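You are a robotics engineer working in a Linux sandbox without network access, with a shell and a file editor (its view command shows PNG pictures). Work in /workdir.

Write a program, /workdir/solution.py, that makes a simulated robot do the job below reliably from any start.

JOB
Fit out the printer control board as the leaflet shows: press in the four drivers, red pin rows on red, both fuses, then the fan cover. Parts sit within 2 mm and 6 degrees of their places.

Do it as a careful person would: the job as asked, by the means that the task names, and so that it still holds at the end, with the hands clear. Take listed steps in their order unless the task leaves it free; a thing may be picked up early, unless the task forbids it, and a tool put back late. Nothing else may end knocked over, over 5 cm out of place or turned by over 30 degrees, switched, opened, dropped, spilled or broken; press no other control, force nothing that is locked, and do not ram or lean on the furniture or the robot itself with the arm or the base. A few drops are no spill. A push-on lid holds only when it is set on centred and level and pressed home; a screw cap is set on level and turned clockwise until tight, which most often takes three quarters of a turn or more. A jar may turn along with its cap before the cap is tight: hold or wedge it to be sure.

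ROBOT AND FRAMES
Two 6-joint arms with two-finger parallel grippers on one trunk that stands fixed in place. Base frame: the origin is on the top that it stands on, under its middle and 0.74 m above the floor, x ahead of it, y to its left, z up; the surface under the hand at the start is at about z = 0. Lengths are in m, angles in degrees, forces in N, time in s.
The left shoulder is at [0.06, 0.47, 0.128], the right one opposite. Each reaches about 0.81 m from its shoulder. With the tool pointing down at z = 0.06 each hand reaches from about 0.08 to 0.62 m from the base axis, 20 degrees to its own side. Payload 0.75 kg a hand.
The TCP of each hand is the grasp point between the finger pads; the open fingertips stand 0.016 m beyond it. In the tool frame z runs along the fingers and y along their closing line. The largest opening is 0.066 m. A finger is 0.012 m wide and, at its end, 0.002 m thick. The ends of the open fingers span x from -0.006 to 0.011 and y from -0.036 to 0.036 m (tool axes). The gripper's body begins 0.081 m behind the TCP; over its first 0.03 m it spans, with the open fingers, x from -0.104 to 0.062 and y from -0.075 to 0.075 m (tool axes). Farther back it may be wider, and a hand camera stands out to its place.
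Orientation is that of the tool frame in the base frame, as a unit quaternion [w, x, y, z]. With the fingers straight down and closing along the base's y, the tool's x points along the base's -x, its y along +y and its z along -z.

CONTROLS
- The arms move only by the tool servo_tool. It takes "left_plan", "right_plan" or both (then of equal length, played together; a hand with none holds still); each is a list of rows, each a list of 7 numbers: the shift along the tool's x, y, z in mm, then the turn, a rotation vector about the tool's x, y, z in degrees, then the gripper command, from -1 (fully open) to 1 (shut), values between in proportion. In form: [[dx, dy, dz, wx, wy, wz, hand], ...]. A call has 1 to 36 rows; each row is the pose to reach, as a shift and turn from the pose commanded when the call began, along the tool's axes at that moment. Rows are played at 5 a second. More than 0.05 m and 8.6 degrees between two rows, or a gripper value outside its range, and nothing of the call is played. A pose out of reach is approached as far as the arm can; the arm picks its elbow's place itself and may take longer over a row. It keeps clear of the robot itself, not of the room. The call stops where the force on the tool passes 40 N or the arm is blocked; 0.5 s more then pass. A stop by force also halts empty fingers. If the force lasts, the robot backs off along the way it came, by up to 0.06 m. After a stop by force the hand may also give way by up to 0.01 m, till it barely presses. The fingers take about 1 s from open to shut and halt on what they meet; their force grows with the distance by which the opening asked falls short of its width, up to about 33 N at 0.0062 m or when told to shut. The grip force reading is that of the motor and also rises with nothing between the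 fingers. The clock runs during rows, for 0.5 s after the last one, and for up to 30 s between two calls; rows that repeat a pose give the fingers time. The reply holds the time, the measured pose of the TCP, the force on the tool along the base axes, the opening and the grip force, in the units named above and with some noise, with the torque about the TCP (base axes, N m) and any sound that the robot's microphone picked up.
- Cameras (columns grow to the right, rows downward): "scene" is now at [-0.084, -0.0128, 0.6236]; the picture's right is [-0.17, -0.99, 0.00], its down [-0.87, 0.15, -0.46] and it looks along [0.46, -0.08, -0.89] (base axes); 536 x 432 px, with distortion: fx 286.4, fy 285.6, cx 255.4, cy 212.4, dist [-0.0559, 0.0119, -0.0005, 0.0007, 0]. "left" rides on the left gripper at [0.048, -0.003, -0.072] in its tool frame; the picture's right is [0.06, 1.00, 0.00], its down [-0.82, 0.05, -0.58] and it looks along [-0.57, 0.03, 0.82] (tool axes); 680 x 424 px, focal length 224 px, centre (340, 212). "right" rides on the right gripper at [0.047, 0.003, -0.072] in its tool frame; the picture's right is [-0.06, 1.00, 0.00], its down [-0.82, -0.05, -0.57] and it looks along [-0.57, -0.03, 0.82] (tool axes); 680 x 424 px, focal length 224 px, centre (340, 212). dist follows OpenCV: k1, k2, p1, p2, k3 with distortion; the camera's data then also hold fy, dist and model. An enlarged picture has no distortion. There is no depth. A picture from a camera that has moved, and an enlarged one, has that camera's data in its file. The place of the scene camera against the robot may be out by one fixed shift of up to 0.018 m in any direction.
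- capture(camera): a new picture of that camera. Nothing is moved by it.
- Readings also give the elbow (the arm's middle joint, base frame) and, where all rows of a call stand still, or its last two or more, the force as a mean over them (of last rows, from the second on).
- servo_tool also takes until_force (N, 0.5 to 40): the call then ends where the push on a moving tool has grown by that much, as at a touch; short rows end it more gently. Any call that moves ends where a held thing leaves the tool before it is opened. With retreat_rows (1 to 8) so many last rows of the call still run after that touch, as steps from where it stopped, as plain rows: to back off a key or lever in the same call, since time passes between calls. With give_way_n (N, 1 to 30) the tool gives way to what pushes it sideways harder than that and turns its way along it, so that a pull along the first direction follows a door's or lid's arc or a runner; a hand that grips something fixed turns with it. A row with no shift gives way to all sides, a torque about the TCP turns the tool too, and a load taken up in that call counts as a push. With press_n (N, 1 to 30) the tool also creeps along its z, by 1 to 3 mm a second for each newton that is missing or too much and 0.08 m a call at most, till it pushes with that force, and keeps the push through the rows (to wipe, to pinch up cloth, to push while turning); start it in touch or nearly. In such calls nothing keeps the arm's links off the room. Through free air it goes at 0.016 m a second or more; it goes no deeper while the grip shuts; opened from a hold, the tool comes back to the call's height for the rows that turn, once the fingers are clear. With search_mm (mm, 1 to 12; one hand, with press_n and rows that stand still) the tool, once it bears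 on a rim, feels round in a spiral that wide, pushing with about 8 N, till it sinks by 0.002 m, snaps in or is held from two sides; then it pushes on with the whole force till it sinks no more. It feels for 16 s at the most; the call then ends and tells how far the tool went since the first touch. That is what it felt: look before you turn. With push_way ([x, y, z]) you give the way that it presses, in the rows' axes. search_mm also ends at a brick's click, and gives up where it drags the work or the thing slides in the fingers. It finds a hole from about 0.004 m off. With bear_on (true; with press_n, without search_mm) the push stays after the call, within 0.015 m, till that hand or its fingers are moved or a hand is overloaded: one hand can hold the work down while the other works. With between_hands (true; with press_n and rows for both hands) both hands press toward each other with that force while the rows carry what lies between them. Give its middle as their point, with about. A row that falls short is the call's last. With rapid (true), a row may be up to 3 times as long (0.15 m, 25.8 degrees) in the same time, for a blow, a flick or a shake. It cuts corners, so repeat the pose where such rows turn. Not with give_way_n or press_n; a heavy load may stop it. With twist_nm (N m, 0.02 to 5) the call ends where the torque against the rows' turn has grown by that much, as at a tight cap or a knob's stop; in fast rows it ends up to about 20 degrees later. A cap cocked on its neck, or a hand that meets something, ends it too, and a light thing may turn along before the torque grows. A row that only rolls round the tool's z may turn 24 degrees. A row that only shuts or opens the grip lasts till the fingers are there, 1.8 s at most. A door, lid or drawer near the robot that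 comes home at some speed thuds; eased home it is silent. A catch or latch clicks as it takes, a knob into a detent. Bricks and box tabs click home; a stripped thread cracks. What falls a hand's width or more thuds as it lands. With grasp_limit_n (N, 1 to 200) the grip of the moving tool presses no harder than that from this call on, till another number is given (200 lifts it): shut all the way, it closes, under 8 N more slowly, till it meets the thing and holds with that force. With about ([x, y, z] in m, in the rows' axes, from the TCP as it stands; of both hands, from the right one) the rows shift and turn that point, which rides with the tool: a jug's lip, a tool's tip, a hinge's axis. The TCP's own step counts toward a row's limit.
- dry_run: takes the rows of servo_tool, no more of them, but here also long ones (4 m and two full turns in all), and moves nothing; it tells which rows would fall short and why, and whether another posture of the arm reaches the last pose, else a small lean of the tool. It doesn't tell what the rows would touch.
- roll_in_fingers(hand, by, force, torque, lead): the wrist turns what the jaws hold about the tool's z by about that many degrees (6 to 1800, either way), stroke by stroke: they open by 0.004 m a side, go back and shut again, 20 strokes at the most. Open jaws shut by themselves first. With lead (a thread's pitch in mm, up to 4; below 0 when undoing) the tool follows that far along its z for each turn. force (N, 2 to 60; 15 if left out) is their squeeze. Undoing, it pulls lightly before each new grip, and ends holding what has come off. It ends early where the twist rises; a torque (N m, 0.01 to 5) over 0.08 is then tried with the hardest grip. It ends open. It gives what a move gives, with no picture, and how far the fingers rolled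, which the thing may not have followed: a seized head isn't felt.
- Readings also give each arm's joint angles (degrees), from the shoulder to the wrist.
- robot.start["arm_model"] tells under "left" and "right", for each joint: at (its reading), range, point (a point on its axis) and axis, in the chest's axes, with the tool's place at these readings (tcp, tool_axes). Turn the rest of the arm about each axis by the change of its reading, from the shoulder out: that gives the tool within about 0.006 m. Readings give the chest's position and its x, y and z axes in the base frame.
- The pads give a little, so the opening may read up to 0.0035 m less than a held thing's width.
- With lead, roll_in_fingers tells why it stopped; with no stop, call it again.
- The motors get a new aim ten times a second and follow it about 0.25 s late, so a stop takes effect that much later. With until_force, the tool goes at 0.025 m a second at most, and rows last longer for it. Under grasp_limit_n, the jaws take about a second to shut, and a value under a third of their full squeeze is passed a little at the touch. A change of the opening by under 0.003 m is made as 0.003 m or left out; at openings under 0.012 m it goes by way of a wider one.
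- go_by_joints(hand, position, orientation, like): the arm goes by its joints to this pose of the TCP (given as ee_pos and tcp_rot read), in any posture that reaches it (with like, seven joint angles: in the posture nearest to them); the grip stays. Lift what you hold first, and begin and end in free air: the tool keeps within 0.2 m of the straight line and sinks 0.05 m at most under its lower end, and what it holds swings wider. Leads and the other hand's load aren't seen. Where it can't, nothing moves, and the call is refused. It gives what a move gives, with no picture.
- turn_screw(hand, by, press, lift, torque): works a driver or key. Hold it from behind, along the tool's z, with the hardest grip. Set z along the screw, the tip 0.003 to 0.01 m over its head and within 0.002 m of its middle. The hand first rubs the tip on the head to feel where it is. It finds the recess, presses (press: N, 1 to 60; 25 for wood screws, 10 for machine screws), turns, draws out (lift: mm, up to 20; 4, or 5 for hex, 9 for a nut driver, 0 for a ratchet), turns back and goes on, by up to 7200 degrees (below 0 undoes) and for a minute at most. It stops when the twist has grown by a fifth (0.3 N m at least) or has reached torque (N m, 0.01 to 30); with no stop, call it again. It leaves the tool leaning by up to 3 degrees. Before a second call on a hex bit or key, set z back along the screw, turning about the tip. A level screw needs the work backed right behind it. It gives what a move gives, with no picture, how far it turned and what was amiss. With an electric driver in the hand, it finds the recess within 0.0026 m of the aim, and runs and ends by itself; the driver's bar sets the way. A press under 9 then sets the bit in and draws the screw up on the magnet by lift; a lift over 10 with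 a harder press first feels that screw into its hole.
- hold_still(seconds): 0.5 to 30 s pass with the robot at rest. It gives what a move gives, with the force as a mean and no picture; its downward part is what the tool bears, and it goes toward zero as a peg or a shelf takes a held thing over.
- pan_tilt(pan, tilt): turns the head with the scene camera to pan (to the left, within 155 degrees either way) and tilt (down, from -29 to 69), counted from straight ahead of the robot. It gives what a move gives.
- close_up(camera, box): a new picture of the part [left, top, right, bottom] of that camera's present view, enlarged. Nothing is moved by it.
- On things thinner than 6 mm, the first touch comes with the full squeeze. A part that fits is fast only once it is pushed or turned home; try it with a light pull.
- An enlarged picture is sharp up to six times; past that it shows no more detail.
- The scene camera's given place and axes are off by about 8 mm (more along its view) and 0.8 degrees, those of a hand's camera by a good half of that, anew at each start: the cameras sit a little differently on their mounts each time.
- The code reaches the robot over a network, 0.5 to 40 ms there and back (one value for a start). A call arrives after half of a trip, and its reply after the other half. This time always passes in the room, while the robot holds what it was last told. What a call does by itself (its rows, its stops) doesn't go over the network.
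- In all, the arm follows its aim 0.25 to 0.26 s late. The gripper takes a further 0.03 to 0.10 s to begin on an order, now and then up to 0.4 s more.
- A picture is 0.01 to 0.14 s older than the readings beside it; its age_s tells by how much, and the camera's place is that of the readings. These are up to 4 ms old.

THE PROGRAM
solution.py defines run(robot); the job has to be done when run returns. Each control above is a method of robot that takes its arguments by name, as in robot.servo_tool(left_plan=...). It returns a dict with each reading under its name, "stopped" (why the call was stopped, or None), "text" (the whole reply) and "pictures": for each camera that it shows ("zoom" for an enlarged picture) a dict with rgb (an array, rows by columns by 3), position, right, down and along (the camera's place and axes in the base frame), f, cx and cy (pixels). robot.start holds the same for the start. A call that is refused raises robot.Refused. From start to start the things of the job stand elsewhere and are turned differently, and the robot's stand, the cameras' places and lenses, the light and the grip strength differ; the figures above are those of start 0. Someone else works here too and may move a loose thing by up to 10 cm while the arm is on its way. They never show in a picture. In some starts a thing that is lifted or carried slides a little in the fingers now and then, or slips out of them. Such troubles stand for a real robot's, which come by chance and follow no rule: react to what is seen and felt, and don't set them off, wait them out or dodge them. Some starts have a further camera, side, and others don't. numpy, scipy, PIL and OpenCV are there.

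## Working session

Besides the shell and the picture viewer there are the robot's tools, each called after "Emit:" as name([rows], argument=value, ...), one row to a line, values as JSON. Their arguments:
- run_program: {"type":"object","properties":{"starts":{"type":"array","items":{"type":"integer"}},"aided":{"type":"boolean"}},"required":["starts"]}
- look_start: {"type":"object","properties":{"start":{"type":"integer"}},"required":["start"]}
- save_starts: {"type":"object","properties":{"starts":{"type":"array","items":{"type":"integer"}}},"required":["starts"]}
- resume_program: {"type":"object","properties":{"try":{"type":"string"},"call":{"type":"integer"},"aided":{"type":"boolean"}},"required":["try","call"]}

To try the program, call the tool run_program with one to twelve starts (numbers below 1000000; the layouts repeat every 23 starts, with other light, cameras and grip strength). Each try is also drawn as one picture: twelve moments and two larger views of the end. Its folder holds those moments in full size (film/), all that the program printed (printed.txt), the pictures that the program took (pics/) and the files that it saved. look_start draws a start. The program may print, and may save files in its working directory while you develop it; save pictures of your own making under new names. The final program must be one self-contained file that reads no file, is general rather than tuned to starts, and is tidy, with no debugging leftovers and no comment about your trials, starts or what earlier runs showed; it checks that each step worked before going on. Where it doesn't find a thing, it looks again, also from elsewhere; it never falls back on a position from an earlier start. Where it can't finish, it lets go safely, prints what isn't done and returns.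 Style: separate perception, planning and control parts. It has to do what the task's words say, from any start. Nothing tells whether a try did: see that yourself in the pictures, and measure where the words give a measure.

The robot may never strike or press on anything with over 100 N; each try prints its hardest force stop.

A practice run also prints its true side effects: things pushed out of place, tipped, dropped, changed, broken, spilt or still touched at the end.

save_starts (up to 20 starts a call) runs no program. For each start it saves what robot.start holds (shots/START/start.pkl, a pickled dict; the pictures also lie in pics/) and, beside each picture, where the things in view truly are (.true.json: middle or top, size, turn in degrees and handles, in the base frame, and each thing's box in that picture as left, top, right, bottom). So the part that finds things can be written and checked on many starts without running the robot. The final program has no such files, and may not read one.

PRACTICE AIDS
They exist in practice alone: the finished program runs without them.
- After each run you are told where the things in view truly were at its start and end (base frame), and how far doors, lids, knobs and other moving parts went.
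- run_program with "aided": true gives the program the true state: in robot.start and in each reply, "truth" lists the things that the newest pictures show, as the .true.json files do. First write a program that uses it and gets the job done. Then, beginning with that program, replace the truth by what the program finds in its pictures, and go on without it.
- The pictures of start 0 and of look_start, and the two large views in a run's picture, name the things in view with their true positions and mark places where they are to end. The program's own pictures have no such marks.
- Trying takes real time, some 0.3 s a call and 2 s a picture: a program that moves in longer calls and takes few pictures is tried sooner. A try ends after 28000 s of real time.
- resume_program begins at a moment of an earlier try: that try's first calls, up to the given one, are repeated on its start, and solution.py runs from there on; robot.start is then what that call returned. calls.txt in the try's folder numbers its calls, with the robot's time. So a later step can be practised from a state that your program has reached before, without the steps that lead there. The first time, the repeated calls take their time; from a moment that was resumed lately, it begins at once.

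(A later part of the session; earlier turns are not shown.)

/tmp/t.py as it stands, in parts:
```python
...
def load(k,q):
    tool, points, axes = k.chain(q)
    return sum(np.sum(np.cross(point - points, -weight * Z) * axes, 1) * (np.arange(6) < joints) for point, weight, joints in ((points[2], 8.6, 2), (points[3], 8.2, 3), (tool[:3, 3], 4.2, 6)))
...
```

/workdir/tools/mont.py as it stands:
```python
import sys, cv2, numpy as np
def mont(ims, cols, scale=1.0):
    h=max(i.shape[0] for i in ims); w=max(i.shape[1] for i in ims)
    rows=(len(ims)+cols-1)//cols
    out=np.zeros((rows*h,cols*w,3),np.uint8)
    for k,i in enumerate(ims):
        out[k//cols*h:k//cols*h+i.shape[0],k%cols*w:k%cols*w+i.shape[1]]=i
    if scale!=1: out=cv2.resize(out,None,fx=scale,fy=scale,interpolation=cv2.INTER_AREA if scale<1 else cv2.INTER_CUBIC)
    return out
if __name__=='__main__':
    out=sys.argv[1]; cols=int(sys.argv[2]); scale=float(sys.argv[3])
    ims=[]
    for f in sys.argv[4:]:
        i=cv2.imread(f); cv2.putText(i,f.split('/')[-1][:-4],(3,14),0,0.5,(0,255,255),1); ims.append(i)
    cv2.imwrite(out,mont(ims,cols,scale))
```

```bash
cd /workdir && cat src/h_control.py exp/common.py tools/lib.py
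```

```text
# ======================================================================================
# Control: moves of a soft arm with friction in its joints
# ======================================================================================

class Interrupted(Exception):
    """A step did not go as planned; the job looks again and plans anew."""


def quaternion(frame):
    return np.roll(Rotation.from_matrix(frame[:3, :3]).as_quat(), 1).tolist()


class Arm:
    """One arm and its gripper. Poses are true ones: the joint readings with their calibrated offsets."""

    STIFFNESS = np.array([43.0, 265.0, 227.0, 14.0, 37.0, 10.0])      # N m per radian
    JITTER = np.radians([0.06, 0.10, 0.15, 0.09, 0.15, 0.13])         # scatter of a joint after a move
    SHOULDER = np.array([0, 1, 0, 0, 0, 0])
    WIDEST = 66 * MM

    def __init__(self, robot, side):
        self.robot, self.side = robot, side
        self.outward = 1 if side == "left" else -1
        self.kinematics = Kinematics(robot.start["arm_model"][side], np.array(robot.start["chest position"]))
        self.offsets = np.zeros(6)
        self.bias = np.zeros((2, 6))
        self.command = -1.0
        self.aim = None
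        self.take(robot.start)

    def take(self, reply):
        """Keeps the readings of a reply."""
        self.reply = reply
        w, x, y, z = reply[self.side + "_tcp_rot"]
        self.read_tool = pose(Rotation.from_quat([x, y, z, w]).as_matrix(), reply[self.side + "_ee_pos"])
        self.q = self.kinematics.refine(self.kinematics.from_reading(reply[self.side + "_joint angles"]),
                                        self.read_tool)
        self.opening = reply[self.side + "_opening"]
        self.force = np.array(reply[self.side + "_wrist_force"])

    @property
    def tool(self):
        return self.kinematics.forward(self.q + self.offsets)

    def joints_for(self, tool):
        q = self.kinematics.solve(tool)
        if q is None:
            raise Interrupted("a pose is out of reach")
        return q - self.offsets

    def lag(self, q, directions):
        """How far each joint comes to rest from its aim after moving in a direction (0: at ease, mid-band)."""
        tool, points, axes = self.kinematics.chain(q)
        load = sum(np.sum(np.cross(point - points, -weight * Z) * axes, 1) * (np.arange(6) < joints)
                   for point, weight, joints in ((points[2], 8.6, 2), (points[3], 8.2, 3), (tool[:3, 3], 4.2, 6)))
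        middle = np.array([0.02, 0.15, 0.32, -0.02, 0.05, 0.0]) + load * [0, 0.16, 0, 0.5, 0.2, 0]
        half = np.array([0.17, 0.77, 0.50, 0.21, 0.32, 0.16]) + np.abs(load) * [0, 0.06, 0, 0, 0, 0]
        learnt = np.where(directions > 0, self.bias[0], np.where(directions < 0, self.bias[1], self.bias.mean(0)))
        return np.radians(middle - directions * half) + learnt

    def learn(self, target, directions):
        """Slowly adapts the friction model to joints that came to rest near a target."""
        miss = np.clip(self.q - target, -0.004, 0.004)
        self.bias = np.clip(self.bias + 0.08 * miss * [directions > 0, directions < 0], -0.012, 0.012)

    def synchronise(self):
        """Makes the commanded pose known again. The hand has to be in free air."""
        aim = self.q - self.lag(self.q, np.zeros(6))
        tool = self.kinematics.forward(aim)
        self.take(self.robot.go_by_joints(hand=self.side, position=tool[:3, 3].tolist(), orientation=quaternion(tool),
                                          like=self.kinematics.to_reading(aim)))
        self.aim = aim

    def servo(self, rows):
        self.take(self.robot.servo_tool(**{self.side + "_plan": rows}))
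        return self.reply["stopped"]

    def play(self, aims):
        """Sends joint aims as rows, with rows put in between where they lie too far apart."""
        if self.aim is None:
            self.synchronise()
        dense = [self.aim]
        for aim in aims:
            distance, angle = gap(self.kinematics.forward(dense[-1]), self.kinematics.forward(aim))
            count = int(max(distance / 0.04, angle / 7.5, np.abs(aim - dense[-1]).max() / 0.16)) + 1
            dense += list(np.linspace(dense[-1], aim, count + 1)[1:])
        for first in range(1, len(dense), 36):
            origin = inverse(self.kinematics.forward(self.aim))
            steps = [origin @ self.kinematics.forward(aim) for aim in dense[first:first + 36]]
            stopped = self.servo([[*(step[:3, 3] / MM).tolist(), *np.degrees(rotvec(step)).tolist(), self.command]
                                  for step in steps])
            self.aim = dense[first + len(steps) - 1]
            if stopped:
                self.recover()
                raise Interrupted(f"the {self.side} arm stopped: {stopped}")

    def recover(self):
        """After a stop, rises clear of what was touched."""
        up = self.read_tool[2, :3]
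        for _ in range(3):
            height = self.read_tool[2, 3]
            self.servo([[*(up * rise).tolist(), 0, 0, 0, self.command] for rise in (10, 20, 35, 50)])
            if self.read_tool[2, 3] > height + 15 * MM:
                break
        self.aim = None
        self.synchronise()

    def follow(self, targets):
        """Goes through joint targets, with each joint's aim led by its friction."""
        aims, resting, directions = [], self.q, np.zeros(6)
        for target in targets:
            driven = np.abs(target - resting) > 0.7 * self.JITTER
            directions = np.where(driven, np.sign(target - resting), directions)
            if not aims:
                aims.append(resting - self.lag(resting, 0.8 * directions))
            resting = np.where(driven, target, resting)
            aims.append(resting - self.lag(resting, directions))
        self.play(aims + aims[-1:])
        self.learn(resting, directions)

    def line(self, goal, step=8 * MM):
        start = self.tool
        distance, angle = gap(start, goal)
        count = int(max(distance / step, angle / 5)) + 1
        self.follow([self.joints_for(blend(start, goal, (i + 1) / count)) for i in range(count)])

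    def swung(self, q, point, height):
        """These joint angles with the shoulder turned so that a point of the tool is at a height."""
        for _ in range(2):
            spot = apply(self.kinematics.forward(q + self.offsets), point)
            q = q + self.SHOULDER * (spot[2] - height) / np.linalg.norm((spot - self.kinematics.shoulder)[:2])
        return q

    def nudge(self, target, extra=0.0):
        """Drives only the joints whose target differs from their angle; the rest are left at ease."""
        directions = np.sign(target - self.q)
        self.play([target - self.lag(target, directions) + directions * extra])

    def hover(self, goal, point, rise, step=8 * MM):
        """Goes straight to where a swing of the shoulder alone lowers a point of the tool by rise to the goal."""
        q = self.swung(self.joints_for(goal), point, apply(goal, point)[2] + rise)
        self.line(self.kinematics.forward(q + self.offsets), step)

    def line_up(self, goal, point, tolerance, turn_tolerance=0.6, tries=7):
        """From a hover, nudges as few joints as will do until that swing would meet the goal. Returns the miss.

        Every move scatters a little, while a joint that is left at ease stays where it is.
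        """
        wanted = apply(goal, point)
        weights = 1 / np.array([tolerance] * 3 + [math.radians(turn_tolerance)] * 3)
        extra = -0.6 * self.JITTER
        for remaining in range(tries, -1, -1):
            tool, points, axes = self.kinematics.chain(self.swung(self.q, point, wanted[2]) + self.offsets)
            spot = apply(tool, point)
            miss = weights * np.concatenate([wanted - spot, rotvec(goal @ inverse(tool))])
            if max(np.linalg.norm(miss[:3]), np.abs(miss[3:]).max()) < 1 or not remaining:
                return float(np.linalg.norm(wanted - spot))
            jacobian = weights[:, None] * np.vstack([np.cross(axes, spot - points).T, axes.T])
            scatter = np.sum((jacobian * self.JITTER) ** 2, axis=0) * (1 - self.SHOULDER)
            choices = []
            for chosen in list(itertools.product((0, 1), repeat=5))[1:]:
                used = np.insert(chosen, 1, 1)
                change = np.linalg.lstsq(jacobian * used, miss, rcond=1e-6)[0] * used
                choices.append((np.sum((jacobian @ change - miss) ** 2) + 0.4 * scatter @ used, change))
            before = self.q
            target = before + min(choices, key=lambda choice: choice[0])[1] * (1 - self.SHOULDER)
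            if apply(self.kinematics.forward(target + self.offsets), point)[2] < wanted[2] + 0.5 * MM:
                target = self.swung(target, point, wanted[2] + 2 * MM)
            self.nudge(target, extra)
            stuck = np.abs(self.q - before) < 0.4 * np.abs(target - before)
            extra = np.where(stuck, extra + 0.5 * self.JITTER, -0.6 * self.JITTER)

    def sink(self, point, height):
        """Lowers a point of the tool to a height with the shoulder alone."""
        target = self.swung(self.q, point, height)
        if target[1] > self.q[1]:
            aim = target - self.lag(target, self.SHOULDER)
            start = aim - (target - self.q)
            self.play([start, (start + aim) / 2, aim] if target[1] - self.q[1] > 0.008 else [aim])

    def relax(self):
        """Puts each joint's aim where the joint neither creeps nor is easily jogged."""
        self.play([self.q - self.lag(self.q, np.zeros(6))])

    def grip(self, opening):
        """Opens the fingers to a width; 0 shuts them with the full squeeze."""
        self.relax()
        self.command = float(np.clip(1 - 2 * opening / self.WIDEST, -1, 1))
        self.play([self.aim, self.aim])

    def lean(self, q, point, force, rows=3):
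        """Aims so that, resting at q, a point of the tool bears down with a force."""
        tool, points, axes = self.kinematics.chain(q + self.offsets)
        torques = np.cross(axes, apply(tool, point) - points) @ (-force * Z)
        aim = q + torques / self.STIFFNESS - self.lag(q, np.clip(torques / self.STIFFNESS / 0.004, -1, 1))
        self.play(list(np.linspace(self.aim, aim, rows + 1)[1:]))
import pickle, time
np.set_printoptions(precision=2,suppress=True,linewidth=200)
def R_of(q): return Rotation.from_quat([q[1],q[2],q[3],q[0]]).as_matrix()
def q_of(R):
    q=Rotation.from_matrix(R[:3,:3]).as_quat(); return [float(q[3]),float(q[0]),float(q[1]),float(q[2])]
class Raw:
    def __init__(s,robot,side):
        s.robot=robot; s.side=side; s.k=Kinematics(robot.start['arm_model'][side],np.array(robot.start['chest position'])); s.grip=-1; s.r=robot.start
    def meas(s): return pose(R_of(s.r[s.side+'_tcp_rot']),s.r[s.side+'_ee_pos'])
    def q(s): return s.k.from_reading(s.r[s.side+'_joint angles'])
    def jump(s,T):
        s.r=s.robot.go_by_joints(hand=s.side,position=T[:3,3].tolist(),orientation=q_of(T),like=s.k.to_reading(s.k.solve(T))); s.cmd=T
    def rows(s,Ts,**kw):
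        rows=[]
        for T in Ts:
            D=inverse(s.cmd)@T
            rows.append((D[:3,3]*1000).tolist()+np.degrees(rotvec(D)).tolist()+[s.grip])
        s.r=s.robot.servo_tool(**{s.side+'_plan':rows},**kw); s.cmd=Ts[-1]
        if s.r['stopped']: print('STOP',s.r['stopped'])
    def line(s,T,step=0.03):
        d,a=gap(s.cmd,T); n=max(1,int(math.ceil(max(d/step,a/7))))
        s.rows([blend(s.cmd,T,(i+1)/n) for i in range(n)])
def down(p,yaw=0,tilt=0):
    "tool with fingers down; yaw 0: tool x along -X; tilt>0 puts the camera side down"
    return pose(turn(Z,yaw)@np.diag([-1.,1,-1])@turn(Y,-tilt),p)
def cam_of(p):
    R=np.column_stack([p['right'],p['down'],p['along']]); u,_,v=np.linalg.svd(R); return pose(u@v,p['position'])
def proj(p,P):
    c=apply(inverse(cam_of(p)),P); return c[...,:2]/c[...,2:]*p['f']+[p['cx'],p['cy']]
def zoom_at(robot,side,uv,k):
    w,h=680/k,424/k
    l=float(np.clip(uv[0]-w/2,0,680-w)); t=float(np.clip(uv[1]-h/2,0,424-h))
    return robot.close_up(camera=side,box=[round(l),round(t),round(l+w),round(t+h)])['pictures']['zoom']
def blob_near(p,uv,rad):
    im=cv2.GaussianBlur(p['rgb'].astype(np.float32),(0,0),1)+4
    ch=np.log(im); ch-=ch.mean(2,keepdims=True)
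    yy,xx=np.mgrid[:424,:680]; near=(xx-uv[0])**2+(yy-uv[1])**2<rad**2
    ok=near&(im.sum(2)>130); med=np.median(ch[ok],0)
    m=ok&(np.linalg.norm(ch-med,axis=2)>0.3)
    lab,n=ndimage.label(cv2.dilate(m.astype(np.uint8),np.ones((5,5))))
    if n==0: return uv
    cs=np.array(ndimage.center_of_mass(m,lab,range(1,n+1)))[:,::-1]; ar=ndimage.sum(m,lab,range(1,n+1))
    d=np.linalg.norm(cs-uv,axis=1)+1000*(ar<60)
    return cs[np.argmin(d)]
import os,sys,glob,pickle
sys.path.insert(0,'/workdir/tools')
from mont import mont
for _f in sorted(glob.glob('/workdir/src/[a-y]_*.py')): exec(compile(open(_f).read(),_f,'exec'),globals())
exec(open('/workdir/exp/common.py').read(),globals())
def white_of(rgb):
    px=rgb[::3,::3].reshape(-1,3).astype(np.float32)
    s=px.sum(1)+1; ok=(s>150)&(px[:,0]>px[:,1]*1.1)&(px[:,1]>px[:,2]*1.15)&(px[:,0]<px[:,1]*1.6)
    return np.median(px[ok],0)/TABLE_TINT
def draw(shape,place,pic,im=None,col=(0,255,0),hidden=None):
    if im is None: im=np.clip(pic.rgb[:,:,::-1]*170,0,255).astype(np.uint8).copy()
    e=visible_edges(shape,place,pic,hidden)
    if len(e.index):
        _,px,n=edge_lines(shape,place,pic,e.index)
        for p,nn in zip(px,n):
            t=np.array([nn[1],-nn[0]])*2
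            cv2.line(im,tuple(((p-t)*16).astype(int)),tuple(((p+t)*16).astype(int)),col,1,cv2.LINE_AA,4)
    return im
def label(im,text):
    cv2.putText(im,text,(3,18),0,0.55,(0,255,255),2); return im
```

```bash
cd /workdir && cat dev/kin.py dev/parts.py tools/mont.py tools/ba.py; cat exp/views.py exp/views2.py exp/settle.py; ls shots/0 shots/0/pics; cat shots/0/pics/000_right.true.json | head -80; ls runs
```

```text
exec(open('/workdir/tools/lib.py').read())
from scipy.optimize import least_squares
L=pickle.load(open('data/board0.pkl','rb')); pl=pickle.load(open('/tmp/places3.pkl','rb')); fp=pickle.load(open('/tmp/fplaces.pkl','rb'))
st=pickle.load(open('shots/0/start.pkl','rb'))
def torque(k,q):
    T,P,A=k.chain(q)
    ms=[(0.8,P[1]+(P[2]-P[1])*0.74,1),(0.74,P[2]+(P[3]-P[2])*0.62,2),(0.115,P[3]+T[:3,2]*0.047,4),(0.70,P[3]+T[:3,2]*0.115-T[:3,0]*0.012,5)]
    return np.array([sum(np.cross(c-P[j],[0,0,-9.81*m])@A[j] for m,c,l in ms if l>=j) for j in range(6)])
for side in ('right','left'):
    k=Kinematics(st['arm_model'][side],np.array([0,0,0.128]))
    D=[(l,T) for l,T in zip(L,pl) if l['side']==side]
    M0=np.mean([inverse(l['meas'])@cam_of(l['full']) for l,T in D],0); u,_,v=np.linalg.svd(M0[:3,:3]); M0[:3,:3]=u@v
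    fT=fp[0 if side=='left' else 1][0]
    Mf=pose(M0[:3,:3],-M0[:3,:3]@(apply(fT,[0.004,0,0.016]))+[0.004,0,0.016])
    Q=[k.solve(cam_of(l['full'])@inverse(M0)) for l,T in D]
    tau=[torque(k,q) for q in Q]
    # joint errors per view for a nominal board
    B=pose(None,[0.315,-0.028,0])
    print(side,Mf[:3,3]*1000)
    for (l,T),q,t in zip(D,Q,tau):
        qt=k.solve(B@inverse(T)@inverse(Mf))
        print(np.round(np.degrees(q)).astype(int),np.degrees(qt-q) if qt is not None else None,t[1:])
    for mode in (0,1,2):
        def res(x):
            B=pose(turn(Z,x[2]),[0.315+x[0]*MM,-0.028+x[1]*MM,0]); M=Mf@pose(rot(np.radians(x[3:6])),x[6:9]*MM); r=[]
            for (l,T),q,t in zip(D,Q,tau):
                d=x[9:15]+(mode>0)*x[15:21]*t+(mode>1)*x[21:27]*np.tanh(t/0.05)
                E=k.forward(q+np.radians(d))@M@T@inverse(B)
                tip=k.forward(q)[:3,3]
                r+=list((apply(E,tip)-tip)*1000)+list(np.degrees(rotvec(E))*3)
            return np.concatenate([r,x[3:6]/0.5,x[6:9]/0.5,x[9:]/5,[x[2]/.1]])
        s=least_squares(res,np.zeros(27),loss='soft_l1'); r=res(s.x)[:6*len(D)].reshape(-1,6)
        print(' mode',mode,'rms mm',r[:,:3].std(0),'deg',r[:,3:].std(0)/3); print('   board',s.x[:3],'cam',s.x[3:9],'\n   off',s.x[9:15],'flex',s.x[15:21],'lash',s.x[21:])
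exec(open('/workdir/tools/ba.py').read())
def driver(col):
    def make(p):
        P=type('P',(),p)
        b=[(col,(-P.L,P.L),(-P.W,P.W),(P.h,P.b)),(col,(-P.sl,P.sl),(-P.sw,P.sw),(P.b,P.sb))]
        for m,s in (('red',1),('blue',-1)):
            b+=[(m,(-P.L,P.L),(s*P.wi,s*P.W),(0,P.h)),(m,(-P.L,P.L),(s*P.ti,s*P.W),(P.b,P.t))]
            b+=[('gold',((i-3.5)*P.pitch-P.pw,(i-3.5)*P.pitch+P.pw),(s*P.row-P.pt,s*P.row+P.pt),(-P.pl,0)) for i in range(8)]
        b+=[(col,(-P.sl,P.sl),(-P.sw,P.sw),(P.sb,P.top))]
        return b
    return make
dp=dict(L=10.15,W=7.6,h=2.5,b=4.1,sl=7,sw=5,sb=7,wi=5.1,ti=5.1,t=5.3,pitch=2.54,pw=0.45,pt=0.4,row=6.35,pl=6,top=16)
def fuse(col):
    def make(p):
        P=type('P',(),p)
        b=[(col,(-P.T,P.T),(-P.W,P.W),(0,P.h)),(col,(-P.lt,P.lt),(-P.lw,P.lw),(P.h,P.top))]
        for s in (1,-1): b+=[('metal',(-P.bt,P.bt),(s*P.bi,s*P.bo),(-P.bs,0)),('metal',(-P.bt,P.bt),(s*P.bi,s*P.bo),(-P.bs,-P.bl),(-.2,.2),(s*(P.bi+.7),s*(P.bo-.7)))]
        return b
    return make
fp_=dict(T=2,W=9,h=10.3,lt=2.55,lw=9.55,top=12.3,bt=0.6,bi=2,bo=7.2,bs=5.3,bl=6.5)
L=pickle.load(open('data/views0.pkl','rb'))
W={s:white_of(np.vstack([l['full']['rgb'] for l in L if l['side']==s])) for s in ('left','right')}
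def rests(sh,rots,centre,step=15):
    out=[]
    for R0 in rots:
        for a in range(0,360,step):
            R=turn(Z,a)@R0; T=pose(R,centre-R@sh.middle); out.append(T)
    return out
ims=[]
allobs={}
for i,l in enumerate(L):
    if l['name'] in('holder','cover'): continue
    isd=l['name'] in('white','purple')
    make=driver(l['name']) if isd else fuse(l['name']); sh=Shape(make(dp if isd else fp_),0.7)
    pic=Picture(l['zoom'],W[l['side']]); C=cam_of(l['zoom'])
    t0=time.time()
    best=None
    ray=pic.rays(pic.size/2); d=np.linalg.norm(np.array(l['P'])-C[:3,3])
    cen=apply(C,unit(ray)*(d+0.003))
    rots=[turn(X,105),turn(X,-105),turn(Y,100),turn(Y,-100),np.eye(3),turn(X,180)] if isd else [turn(Y,87)]
    sc=scan(sh,[inverse(C)@T for T in rests(sh,rots,cen)],pic,0.8*MM,8*MM); t1=time.time()
    fs=[fit_shape(sh,T,[pic],np.array([2.5,2,1.5,1,1,.6,.4])*MM) for s,T in sc[:3]]
    f=max(fs,key=lambda f:f.quality)
    Wd=C@f.place
    print(i,l['name'],[round(s) for s,T in sc[:3]],[round(x.quality,2) for x in fs],f.count,apply(Wd,sh.middle)*1000,round(angle_between(Wd[:3,2],Z)),round(t1-t0,2),round(time.time()-t1,2))
    allobs.setdefault(l['name'],[]).append(dict(pics=[pic],place=f.place))
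for names,mk,pp,fixed in ((('white','purple'),driver,dp,('pitch','row')),(('red','blue'),fuse,fp_,('lw',))):
    for n in names:
        p=dict(pp); print(n)
        import io,contextlib
        buf=io.StringIO()
        with contextlib.redirect_stdout(buf): bundle(mk(n),p,[k for k in p if k not in fixed],allobs[n],0.5,np.array([1,.8,.6,.6,.5,.4,.3,.3,.25,.25])*MM)
        print('\n'.join(buf.getvalue().split('\n')[-3:]))
        sh=Shape(mk(n)(p),0.6)
        ims+=[draw(sh,o['place'],o['pics'][0])[:,130:550] for o in allobs[n][:3]]
cv2.imwrite('v/b.png',mont(ims,4,0.85))
import sys, cv2, numpy as np
def mont(ims, cols, scale=1.0):
    h=max(i.shape[0] for i in ims); w=max(i.shape[1] for i in ims)
    rows=(len(ims)+cols-1)//cols
    out=np.zeros((rows*h,cols*w,3),np.uint8)
    for k,i in enumerate(ims):
        out[k//cols*h:k//cols*h+i.shape[0],k%cols*w:k%cols*w+i.shape[1]]=i
    if scale!=1: out=cv2.resize(out,None,fx=scale,fy=scale,interpolation=cv2.INTER_AREA if scale<1 else cv2.INTER_CUBIC)
    return out
if __name__=='__main__':
    out=sys.argv[1]; cols=int(sys.argv[2]); scale=float(sys.argv[3])
    ims=[]
    for f in sys.argv[4:]:
        i=cv2.imread(f); cv2.putText(i,f.split('/')[-1][:-4],(3,14),0,0.5,(0,255,255),1); ims.append(i)
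    cv2.imwrite(out,mont(ims,cols,scale))
exec(open('/workdir/tools/lib.py').read())
def bundle(make,params,free,obs,spacing,reaches,hidden=None):
    """obs: list of dict(pics,place). Refines params and the places together."""
    for reach in reaches:
        sh=Shape(make(params),spacing)
        def pts(p):
            b=np.array([Shape.block_corners(*x[1:]) for x in make(p)])*MM
            return b[sh.owners,sh.starts]+sh.shares[:,None]*(b[sh.owners,sh.ends]-b[sh.owners,sh.starts])
        dP=np.stack([(pts({**params,k:params[k]+0.01})-sh.edge_points)/0.01 for k in free],-1)
        H=np.eye(len(free))*1e-2; g=np.zeros(len(free)); allr=[]
        for o in obs:
            f=fit_shape(sh,o['place'],o['pics'],[reach,reach],o.get('hidden'),o.get('trust',(0.02,15))); o['place']=T=f.place; o['fit']=f
            J=[];r=[];w=[]
            for pic in o['pics']:
                e=visible_edges(sh,T,pic,o.get('hidden'))
                if len(e.index)<6: continue
                px,n,wt=find_edges(sh,T,e,reach,reach<=0.6*MM)
                P=apply(T,sh.edge_points[e.index]); flat=P[:,:2]/P[:,2:]
                m=np.sum((pic.rays(px)[:,:2]-flat)*n,1)*P[:,2]
                G=np.column_stack([n,-np.sum(flat*n,1)])
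                sp=np.maximum(0.35*reach,0.6*P[:,2]/pic.f)
                J.append(np.hstack([G,np.cross(P-apply(T,sh.middle),G),np.einsum('ni,nik->nk',G@T[:3,:3],dP[e.index])])); r.append(m); w.append(wt/(1+(m/sp)**2)**2/(3*sp)**2)
            if not J: continue
            J=np.vstack(J);r=np.concatenate(r);w=np.concatenate(w); allr.append(np.abs(r))
            A=J.T@(J*w[:,None]); b=J.T@(w*r); tr=o.get('trust',(1,60)); K=np.linalg.solve(A[:6,:6]+np.diag([tr[0]**-2]*3+[np.radians(tr[1])**-2]*3),A[:6,6:])
            H+=A[6:,6:]-A[6:,:6]@K; g+=b[6:]-K.T@b[:6]
        d=np.linalg.solve(H,g)
        for k,v in zip(free,d): params[k]+=v
        print('reach',reach/MM,'median miss',np.median(np.concatenate(allr))/MM,'step',np.abs(d).max())
    sd=np.sqrt(np.diag(np.linalg.inv(H)))
    print(', '.join(f'{k}={params[k]:.2f}({s:.2f})' for k,s in zip(free,sd)))
    return params
def run(robot):
    L,R=Raw(robot,'left'),Raw(robot,'right')
    L.jump(down([0.3,0.35,0.25]))
    log=[]
    def view(a,name,P,yaw,tilt,h,k,centre=True):
        T=down(P,yaw,tilt); T=shifted(T,Z*h+T[:3,0]*-0.02)
        if a.k.solve(T,0.05) is None: print('skip',name,yaw,tilt); return
        a.jump(shifted(T,Z*0.03) if a.k.solve(shifted(T,Z*0.03)) is not None else T); a.line(T)
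        p=robot.capture(camera=a.side)['pictures'][a.side]
        uv=proj(p,np.array(P))
        if centre: uv=blob_near(p,uv,55)
        z=zoom_at(robot,a.side,uv,k) if k else None
        log.append(dict(name=name,side=a.side,P=P,yaw=yaw,tilt=tilt,full=p,zoom=z,meas=a.meas(),q=a.q(),cmd=T))
    for yaw,tilt in ((0,0),(90,0),(150,0),(-60,0),(60,35),(120,35),(10,35),(60,-25)):
        view(R,'white',[0.138,-0.162,0.008],yaw,tilt,0.05,6)
    for yaw,tilt in ((-19,0),(71,0),(161,0),(71,40),(-19,35),(161,35)):
        view(R,'purple',[0.329,-0.172,0.008],yaw,tilt,0.05,6)
    for yaw,tilt in ((45,0),(-45,0),(135,0),(45,40),(-45,35),(135,35)):
        view(R,'red',[0.395,-0.186,0.002],yaw,tilt,0.05,6)
    for yaw,tilt in ((0,0),(90,0),(45,35),(135,25)):
        view(R,'holder',[0.235,-0.198,0.006],yaw,tilt,0.06,2.5,False)
    R.jump(down([0.3,-0.35,0.25]))
    for yaw,tilt in ((0,0),(-90,0),(-170,0),(-90,35),(-20,35),(60,20)):
        view(L,'cover',[0.246,0.178,0.024],yaw,tilt,0.11,1.3,False)
    for yaw,tilt in ((0,0),(-90,0),(0,35)):
        view(L,'blue',[0.292,0.098,0.002],yaw,tilt,0.06,6)
    pickle.dump(log,open('views.pkl','wb'))
def run(robot):
    L,R=Raw(robot,'left'),Raw(robot,'right')
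    L.jump(down([0.3,0.35,0.25]))
    log=[]
    B=np.array([0.305,-0.025,0.005])
    def view(a,p,yaw,tilt,zooms):
        T=down(p,yaw,tilt)
        if a.k.solve(T,0.05) is None: print('skip',a.side,p,yaw,tilt); return
        a.jump(T); a.rows([T])
        f=robot.capture(camera=a.side)['pictures'][a.side]
        zs=[zoom_at(robot,a.side,proj(f,B+np.array(o)),k) for o,k in zooms]
        log.append(dict(side=a.side,yaw=yaw,tilt=tilt,full=f,zooms=zs,meas=a.meas(),q=a.q(),cmd=T,force=a.r[a.side+'_wrist_force']))
    c=[([0,0,0],2)]
    quad=[([0.02,0.04,0],3),([0.02,-0.04,0],3),([-0.03,0.04,0],3),([-0.03,-0.04,0],3)]
    for a,s in ((R,1),(L,-1)):
        for p,yaw,tilt,z in (([0.33,-0.03,0.08],0,0,c+quad),([0.27,-0.03,0.08],180*s,0,c),([0.30,0.0,0.07],90*s,0,c+quad),([0.30,-0.06,0.09],-45*s,0,c),
                           ([0.33,-0.03,0.09],0,30,c+quad),([0.30,-0.02,0.10],90*s,35,c),([0.30,-0.03,0.08],45*s,20,c),([0.28,-0.08,0.10],150*s,30,c),([0.33,-0.05,0.1],0,-25,c),
                           ([0.2,-0.2,0.12],60,20,c),([0.25,-0.15,0.15],60,0,c),([0.25,-0.15,0.15],100,-15,c),([0.38,-0.2,0.12],110,20,c),([0.14,-0.1,0.12],20,20,c),([0.3,-0.25,0.18],90,10,c),([0.18,-0.05,0.1],0,0,c),([0.3,-0.12,0.25],30,0,c)):
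            if s<0: 
                p=[p[0],-p[1]-0.0,p[2]]
                if abs(p[1])>0.09: yaw=-yaw
            view(a,p,yaw,tilt,z)
        a.jump(down([0.3,-0.35*s,0.25]))
    pickle.dump(log,open('views.pkl','wb'))
def run(robot):
    rng=np.random.default_rng(2)
    A={s:Arm(robot,s) for s in('left','right')}
    for a in A.values(): a.follow([a.joints_for(down([0.25,a.outward*0.36,0.25]))])
    P=np.array([0.004,0,0.02]); E=[]
    for a in A.values():
        for tilt,yaw in ((0,0),(-48,90*a.outward),(-45,180),(0,90)):
            T=down([0.30,0,0.10],yaw,tilt)
            a.follow([a.joints_for(shifted(T,Z*0.04))])
            def err(G): return (apply(a.tool,P)-apply(G,P))*1000
            for i in range(3):
                G=shifted(T,np.r_[rng.uniform(-.002,.002,2),0])
                a.hover(G,P,4*MM); e0=err(G); t=a.reply['t']
                m=a.line_up(G,P,0.3*MM); n=(a.reply['t']-t)/0.71; e1=err(G)
                a.sink(P,apply(G,P)[2]); e2=err(G); E.append(np.r_[e2,n])
                a.grip(0.02); e4=err(G)-e2; a.grip(0.04); e5=err(G)-e2
                G4=shifted(G,Z*0.015); a.line(G4,4*MM)
                print(a.side[0],tilt,yaw,'hov',e0,'n',round(n),round(m*1000,2),'sunk',e2,'grip',e4,e5,'up',err(G4))
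        print(np.degrees(a.bias).round(2).tolist(),a.opening)
        a.follow([a.joints_for(down([0.25,a.outward*0.36,0.25]))])
    print(np.mean(E,0),np.std(E,0))
shots/0:
pics
start.pkl

shots/0/pics:
000_left.json
000_left.png
000_left.true.json
000_right.json
000_right.png
000_right.true.json
000_scene.json
000_scene.png
000_scene.true.json
{"time_s": 0.0, "things": [{"name": "white motor driver", "centre": [0.406, -0.221, 0.008], "size": [0.015, 0.02, 0.022], "yaw": -156.0, "tilt": 105, "foot_top_z": [-0.003, 0.018], "box": [403, 85, 425, 111]}, {"name": "white motor driver", "centre": [0.138, -0.162, 0.008], "size": [0.015, 0.02, 0.022], "yaw": -119.0, "tilt": 105, "foot_top_z": [-0.003, 0.018]}, {"name": "purple motor driver", "centre": [0.329, -0.172, 0.008], "size": [0.015, 0.02, 0.022], "yaw": 161.0, "tilt": 105, "foot_top_z": [-0.003, 0.018], "box": [454, 0, 484, 28]}, {"name": "green motor driver", "centre": [0.407, -0.117, 0.008], "size": [0.015, 0.02, 0.022], "yaw": -51.0, "tilt": 105, "foot_top_z": [-0.003, 0.018], "box": [487, 78, 516, 104]}, {"name": "red blade fuse", "centre": [0.395, -0.186, 0.002], "size": [0.019, 0.005, 0.019], "yaw": -135.0, "tilt": 87, "foot_top_z": [-0.001, 0.005], "box": [433, 72, 455, 95]}, {"name": "blue blade fuse", "centre": [0.292, 0.098, 0.002], "size": [0.019, 0.005, 0.019], "yaw": -90.0, "tilt": 87, "foot_top_z": [-0.001, 0.005]}, {"name": "fan cover", "centre": [0.246, 0.178, 0.024], "size": [0.179, 0.048, 0.058], "yaw": 178.0, "tilt": 90, "foot_top_z": [0.0, 0.048]}, {"name": "control board leaflet", "centre": [0.598, -0.006, 0.133], "size": [0.42, 0.193, 0.265], "yaw": -86.0, "tilt": 0, "foot_top_z": [0.0, 0.265], "box": [402, 143, 680, 424]}, {"name": "yellow air duct", "centre": [0.364, 0.231, 0.011], "size": [0.026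, 0.022, 0.022], "yaw": -90.0, "tilt": 0, "foot_top_z": [0.0, 0.022]}, {"name": "green air duct", "centre": [0.42, 0.241, 0.011], "size": [0.026, 0.022, 0.022], "yaw": -90.0, "tilt": 0, "foot_top_z": [0.0, 0.022]}, {"name": "fuse holder", "centre": [0.235, -0.198, 0.006], "size": [0.08, 0.032, 0.012], "yaw": -90.0, "tilt": 0, "foot_top_z": [0.0, 0.012]}, {"name": "fan shroud", "centre": [0.39, 0.31, 0.023], "size": [0.045, 0.04, 0.046], "yaw": -90.0, "tilt": 0, "foot_top_z": [0.0, 0.046]}, {"name": "carriage front plate", "centre": [0.27, 0.325, 0.014], "size": [0.136, 0.098, 0.028], "yaw": -90.0, "tilt": 0, "foot_top_z": [0.0, 0.028]}, {"name": "hot end", "centre": [0.403, 0.375, 0.011], "size": [0.022, 0.083, 0.022], "yaw": -90.0, "tilt": 0, "foot_top_z": [0.0, 0.022]}]}003_start1
004_start0
005_start0
006_start1
007_start2
008_start2
009_start0
010_start0
011_start0
011_start5
012_start0
013_start0
014_start0
015_start0
016_start0
017_start0
018_start0
```

View /workdir/start0/pics/000_scene.png

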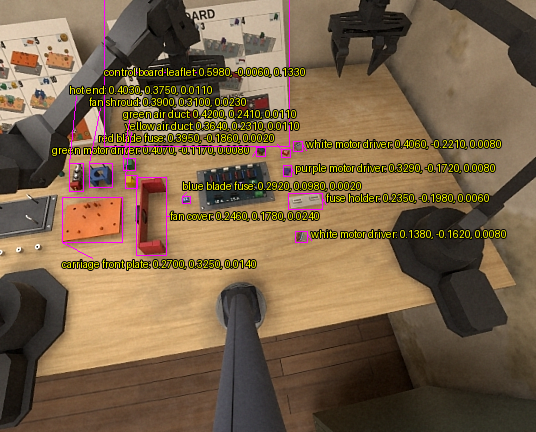

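```bash
cd /workdir && cat > /tmp/m.py <<'E'
exec(open('/workdir/tools/lib.py').read())
L=pickle.load(open('data/views0.pkl','rb')); B=pickle.load(open('data/board0.pkl','rb'))
ims=[L[i]['zoom']['rgb'][:,:,::-1] for i in (0,4,11,17,26,28)]+[B[0]['zooms'][0]['rgb'][:,:,::-1],B[5]['zooms'][0]['rgb'][:,:,::-1],B[0]['full']['rgb'][:,:,::-1]]
cv2.imwrite('v/a.png',mont(ims,3,0.8))
E
python3 /tmp/m.py; python3 - <<'E'
import json,glob
for s in range(23):
    th={}
    for f in glob.glob(f'/workdir/shots/{s}/pics/*.true.json'):
        for t in json.load(open(f))['things']:
            th[(t['name'],tuple(t['centre']))]=t
    out=[]
    for (n,c),t in sorted(th.items()):
        if 'driver' in n or 'blade' in n or n=='fan cover' or 'holder' in n:
            out.append(f"{n.split()[0][:2]}{'D' if 'driver' in n else 'F' if 'blade' in n else ''}({c[0]*1000:.0f},{c[1]*1000:.0f},{c[2]*1000:.0f};{t['yaw']:.0f},{t['tilt']})")
    print(s,' '.join(out))
E
```

```text
0 blF(292,98,2;-90,87) fa(246,178,24;178,90) fu(235,-198,6;-90,0) grD(407,-117,8;-51,105) puD(329,-172,8;161,105) reF(395,-186,2;-135,87) whD(138,-162,8;-119,105) whD(406,-221,8;-156,105)
1 blF(416,-34,2;-81,87) fa(376,127,24;-9,90) fu(235,-198,6;-90,0) grD(461,-33,8;-70,105) puD(350,-257,8;174,105) reF(334,-126,7;-28,106) whD(170,-349,8;-122,105) whD(457,-218,8;-30,105)
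2 blF(462,-47,2;-180,87) fa(419,94,24;117,90) fu(235,-198,6;-90,0) grD(245,-317,8;65,105) puD(112,-4,8;103,105) reF(314,-186,2;126,87) whD(116,-171,8;47,105) whD(451,-282,8;-46,105)
3 blF(148,-136,2;0,87) fa(206,160,24;20,90) fu(235,-198,6;-90,0) grD(221,-276,8;-83,105) puD(398,-23,8;-105,105) reF(427,-147,2;-61,87) whD(223,-111,8;71,105) whD(360,-209,8;7,105)
4 blF(377,71,6;4,89) fa(186,186,24;75,90) fu(235,-148,6;-90,0) grD(226,19,8;-131,105) puD(427,118,8;-91,105) reF(196,-49,2;132,87) whD(186,-239,8;58,105) whD(409,-210,8;-5,105)
5 blF(389,-299,2;4,87) fa(411,67,24;130,90) fu(235,-198,6;-90,0) grD(229,-22,8;49,105) puD(162,47,8;-117,105) reF(61,-130,2;177,87) whD(324,-235,8;152,105) whD(396,-139,8;142,105)
6 blF(309,115,2;35,87) fa(192,118,24;-173,90) fu(235,-198,6;-90,0) grD(382,-198,8;88,105) puD(187,-107,8;-50,105) reF(141,-193,2;-176,87) whD(317,-173,8;-134,105) whD(395,-279,8;-34,105)
7 blF(195,-199,7;-82,111) fa(193,203,24;-180,90) fu(216,-168,6;-103,0) grD(375,-129,8;-1,105) puD(423,-123,8;101,105) reF(424,-13,2;60,87) whD(111,-1,8;-93,105) whD(264,-290,8;-63,105)
8 blF(173,-79,2;66,87) fa(248,120,24;160,90) grD(329,-229,8;-83,105) puD(196,-324,8;8,105) reF(131,-240,2;20,87) whD(136,-319,8;4,105) whD(340,-320,8;-102,105)
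9 blF(331,41,2;-94,87) fa(177,49,24;-6,90) grD(304,-397,8;-35,105) puD(209,-152,8;-50,105) reF(172,-76,2;-58,87) whD(111,-152,8;112,105) whD(412,-282,8;27,105)
10 blF(265,-317,2;152,87) fa(248,71,29;48,0) fu(235,-198,6;-90,0) grD(423,-251,8;101,105) puD(432,-178,8;-142,105) reF(342,-147,2;-28,87) whD(91,-104,8;-89,105) whD(442,-47,8;-154,105)
11 blF(205,-56,2;33,87) fa(129,17,24;-105,90) fu(235,-148,6;-90,0) grD(312,-160,8;-14,105) puD(180,-122,8;-105,105) reF(421,-217,2;-106,87) whD(332,-248,8;2,105) whD(443,37,8;-15,105)
12 blF(181,-211,2;-152,87) fa(271,48,29;29,0) fu(235,-198,6;-90,0) grD(65,-120,8;-178,105) puD(458,-179,8;-154,105) reF(477,-111,2;-79,87) whD(138,-76,8;77,105) whD(316,-260,8;131,105)
13 blF(249,123,2;62,87) fa(419,32,24;131,90) fu(235,-198,6;-90,0) grD(416,-85,8;71,105) puD(180,8,8;2,105) reF(175,-55,2;-49,87) whD(363,-191,8;135,105) whD(425,-146,8;-34,105)
14 blF(431,92,2;-48,87) fa(128,133,24;-66,90) fu(235,-148,6;-90,0) grD(420,-73,8;-56,105) puD(326,165,8;35,105) reF(183,-73,2;162,87) whD(279,-215,8;95,105) whD(425,-190,8;66,105)
15 fa(304,179,24;-7,90) fu(235,-148,6;-90,0) grD(238,-263,8;-72,105) puD(431,14,8;-170,105) reF(328,-175,2;-99,87)
16 blF(416,-152,2;-83,87) fa(401,163,24;166,90) fu(235,-148,6;-90,0) grD(392,-94,8;-134,105) reF(216,141,2;-121,87) whD(327,-183,8;49,105)
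17 blF(314,-165,2;-23,87) fa(358,131,24;1,90) fu(235,-198,6;-90,0) grD(308,-265,8;13,105) puD(432,-32,8;-136,105) whD(440,-105,8;-72,105)
18 blF(223,-342,2;151,87) fa(362,84,24;149,90) fu(235,-198,6;-90,0) grD(419,-193,8;43,105) puD(294,-184,8;-83,105) reF(113,-110,2;-113,87) whD(69,-205,8;129,105) whD(452,-93,8;179,105)
19 blF(190,-185,2;-36,87) fa(369,153,24;9,90) fu(235,-198,6;-90,0) grD(314,-216,8;-86,105) puD(174,-144,8;-20,105) reF(181,56,2;63,87) whD(132,-199,8;-67,105) whD(173,-30,8;116,105)
20 blF(271,-257,2;-39,87) fa(162,80,24;-134,90) grD(153,-117,8;33,105) puD(84,-125,8;134,105) reF(388,-163,2;-64,87) whD(154,-39,8;-88,105) whD(161,-283,8;97,105)
21 blF(382,-179,2;-37,87) fa(232,155,24;-157,90) fu(235,-198,6;-90,0) grD(317,-155,8;127,105)
22 blF(116,-217,2;52,87) fa(305,115,29;-11,0) fu(235,-198,6;-90,0) grD(407,-119,8;-15,105) puD(335,-181,8;-69,105) reF(277,-339,2;121,87) whD(111,-52,8;81,105) whD(192,-74,8;-35,105)
```

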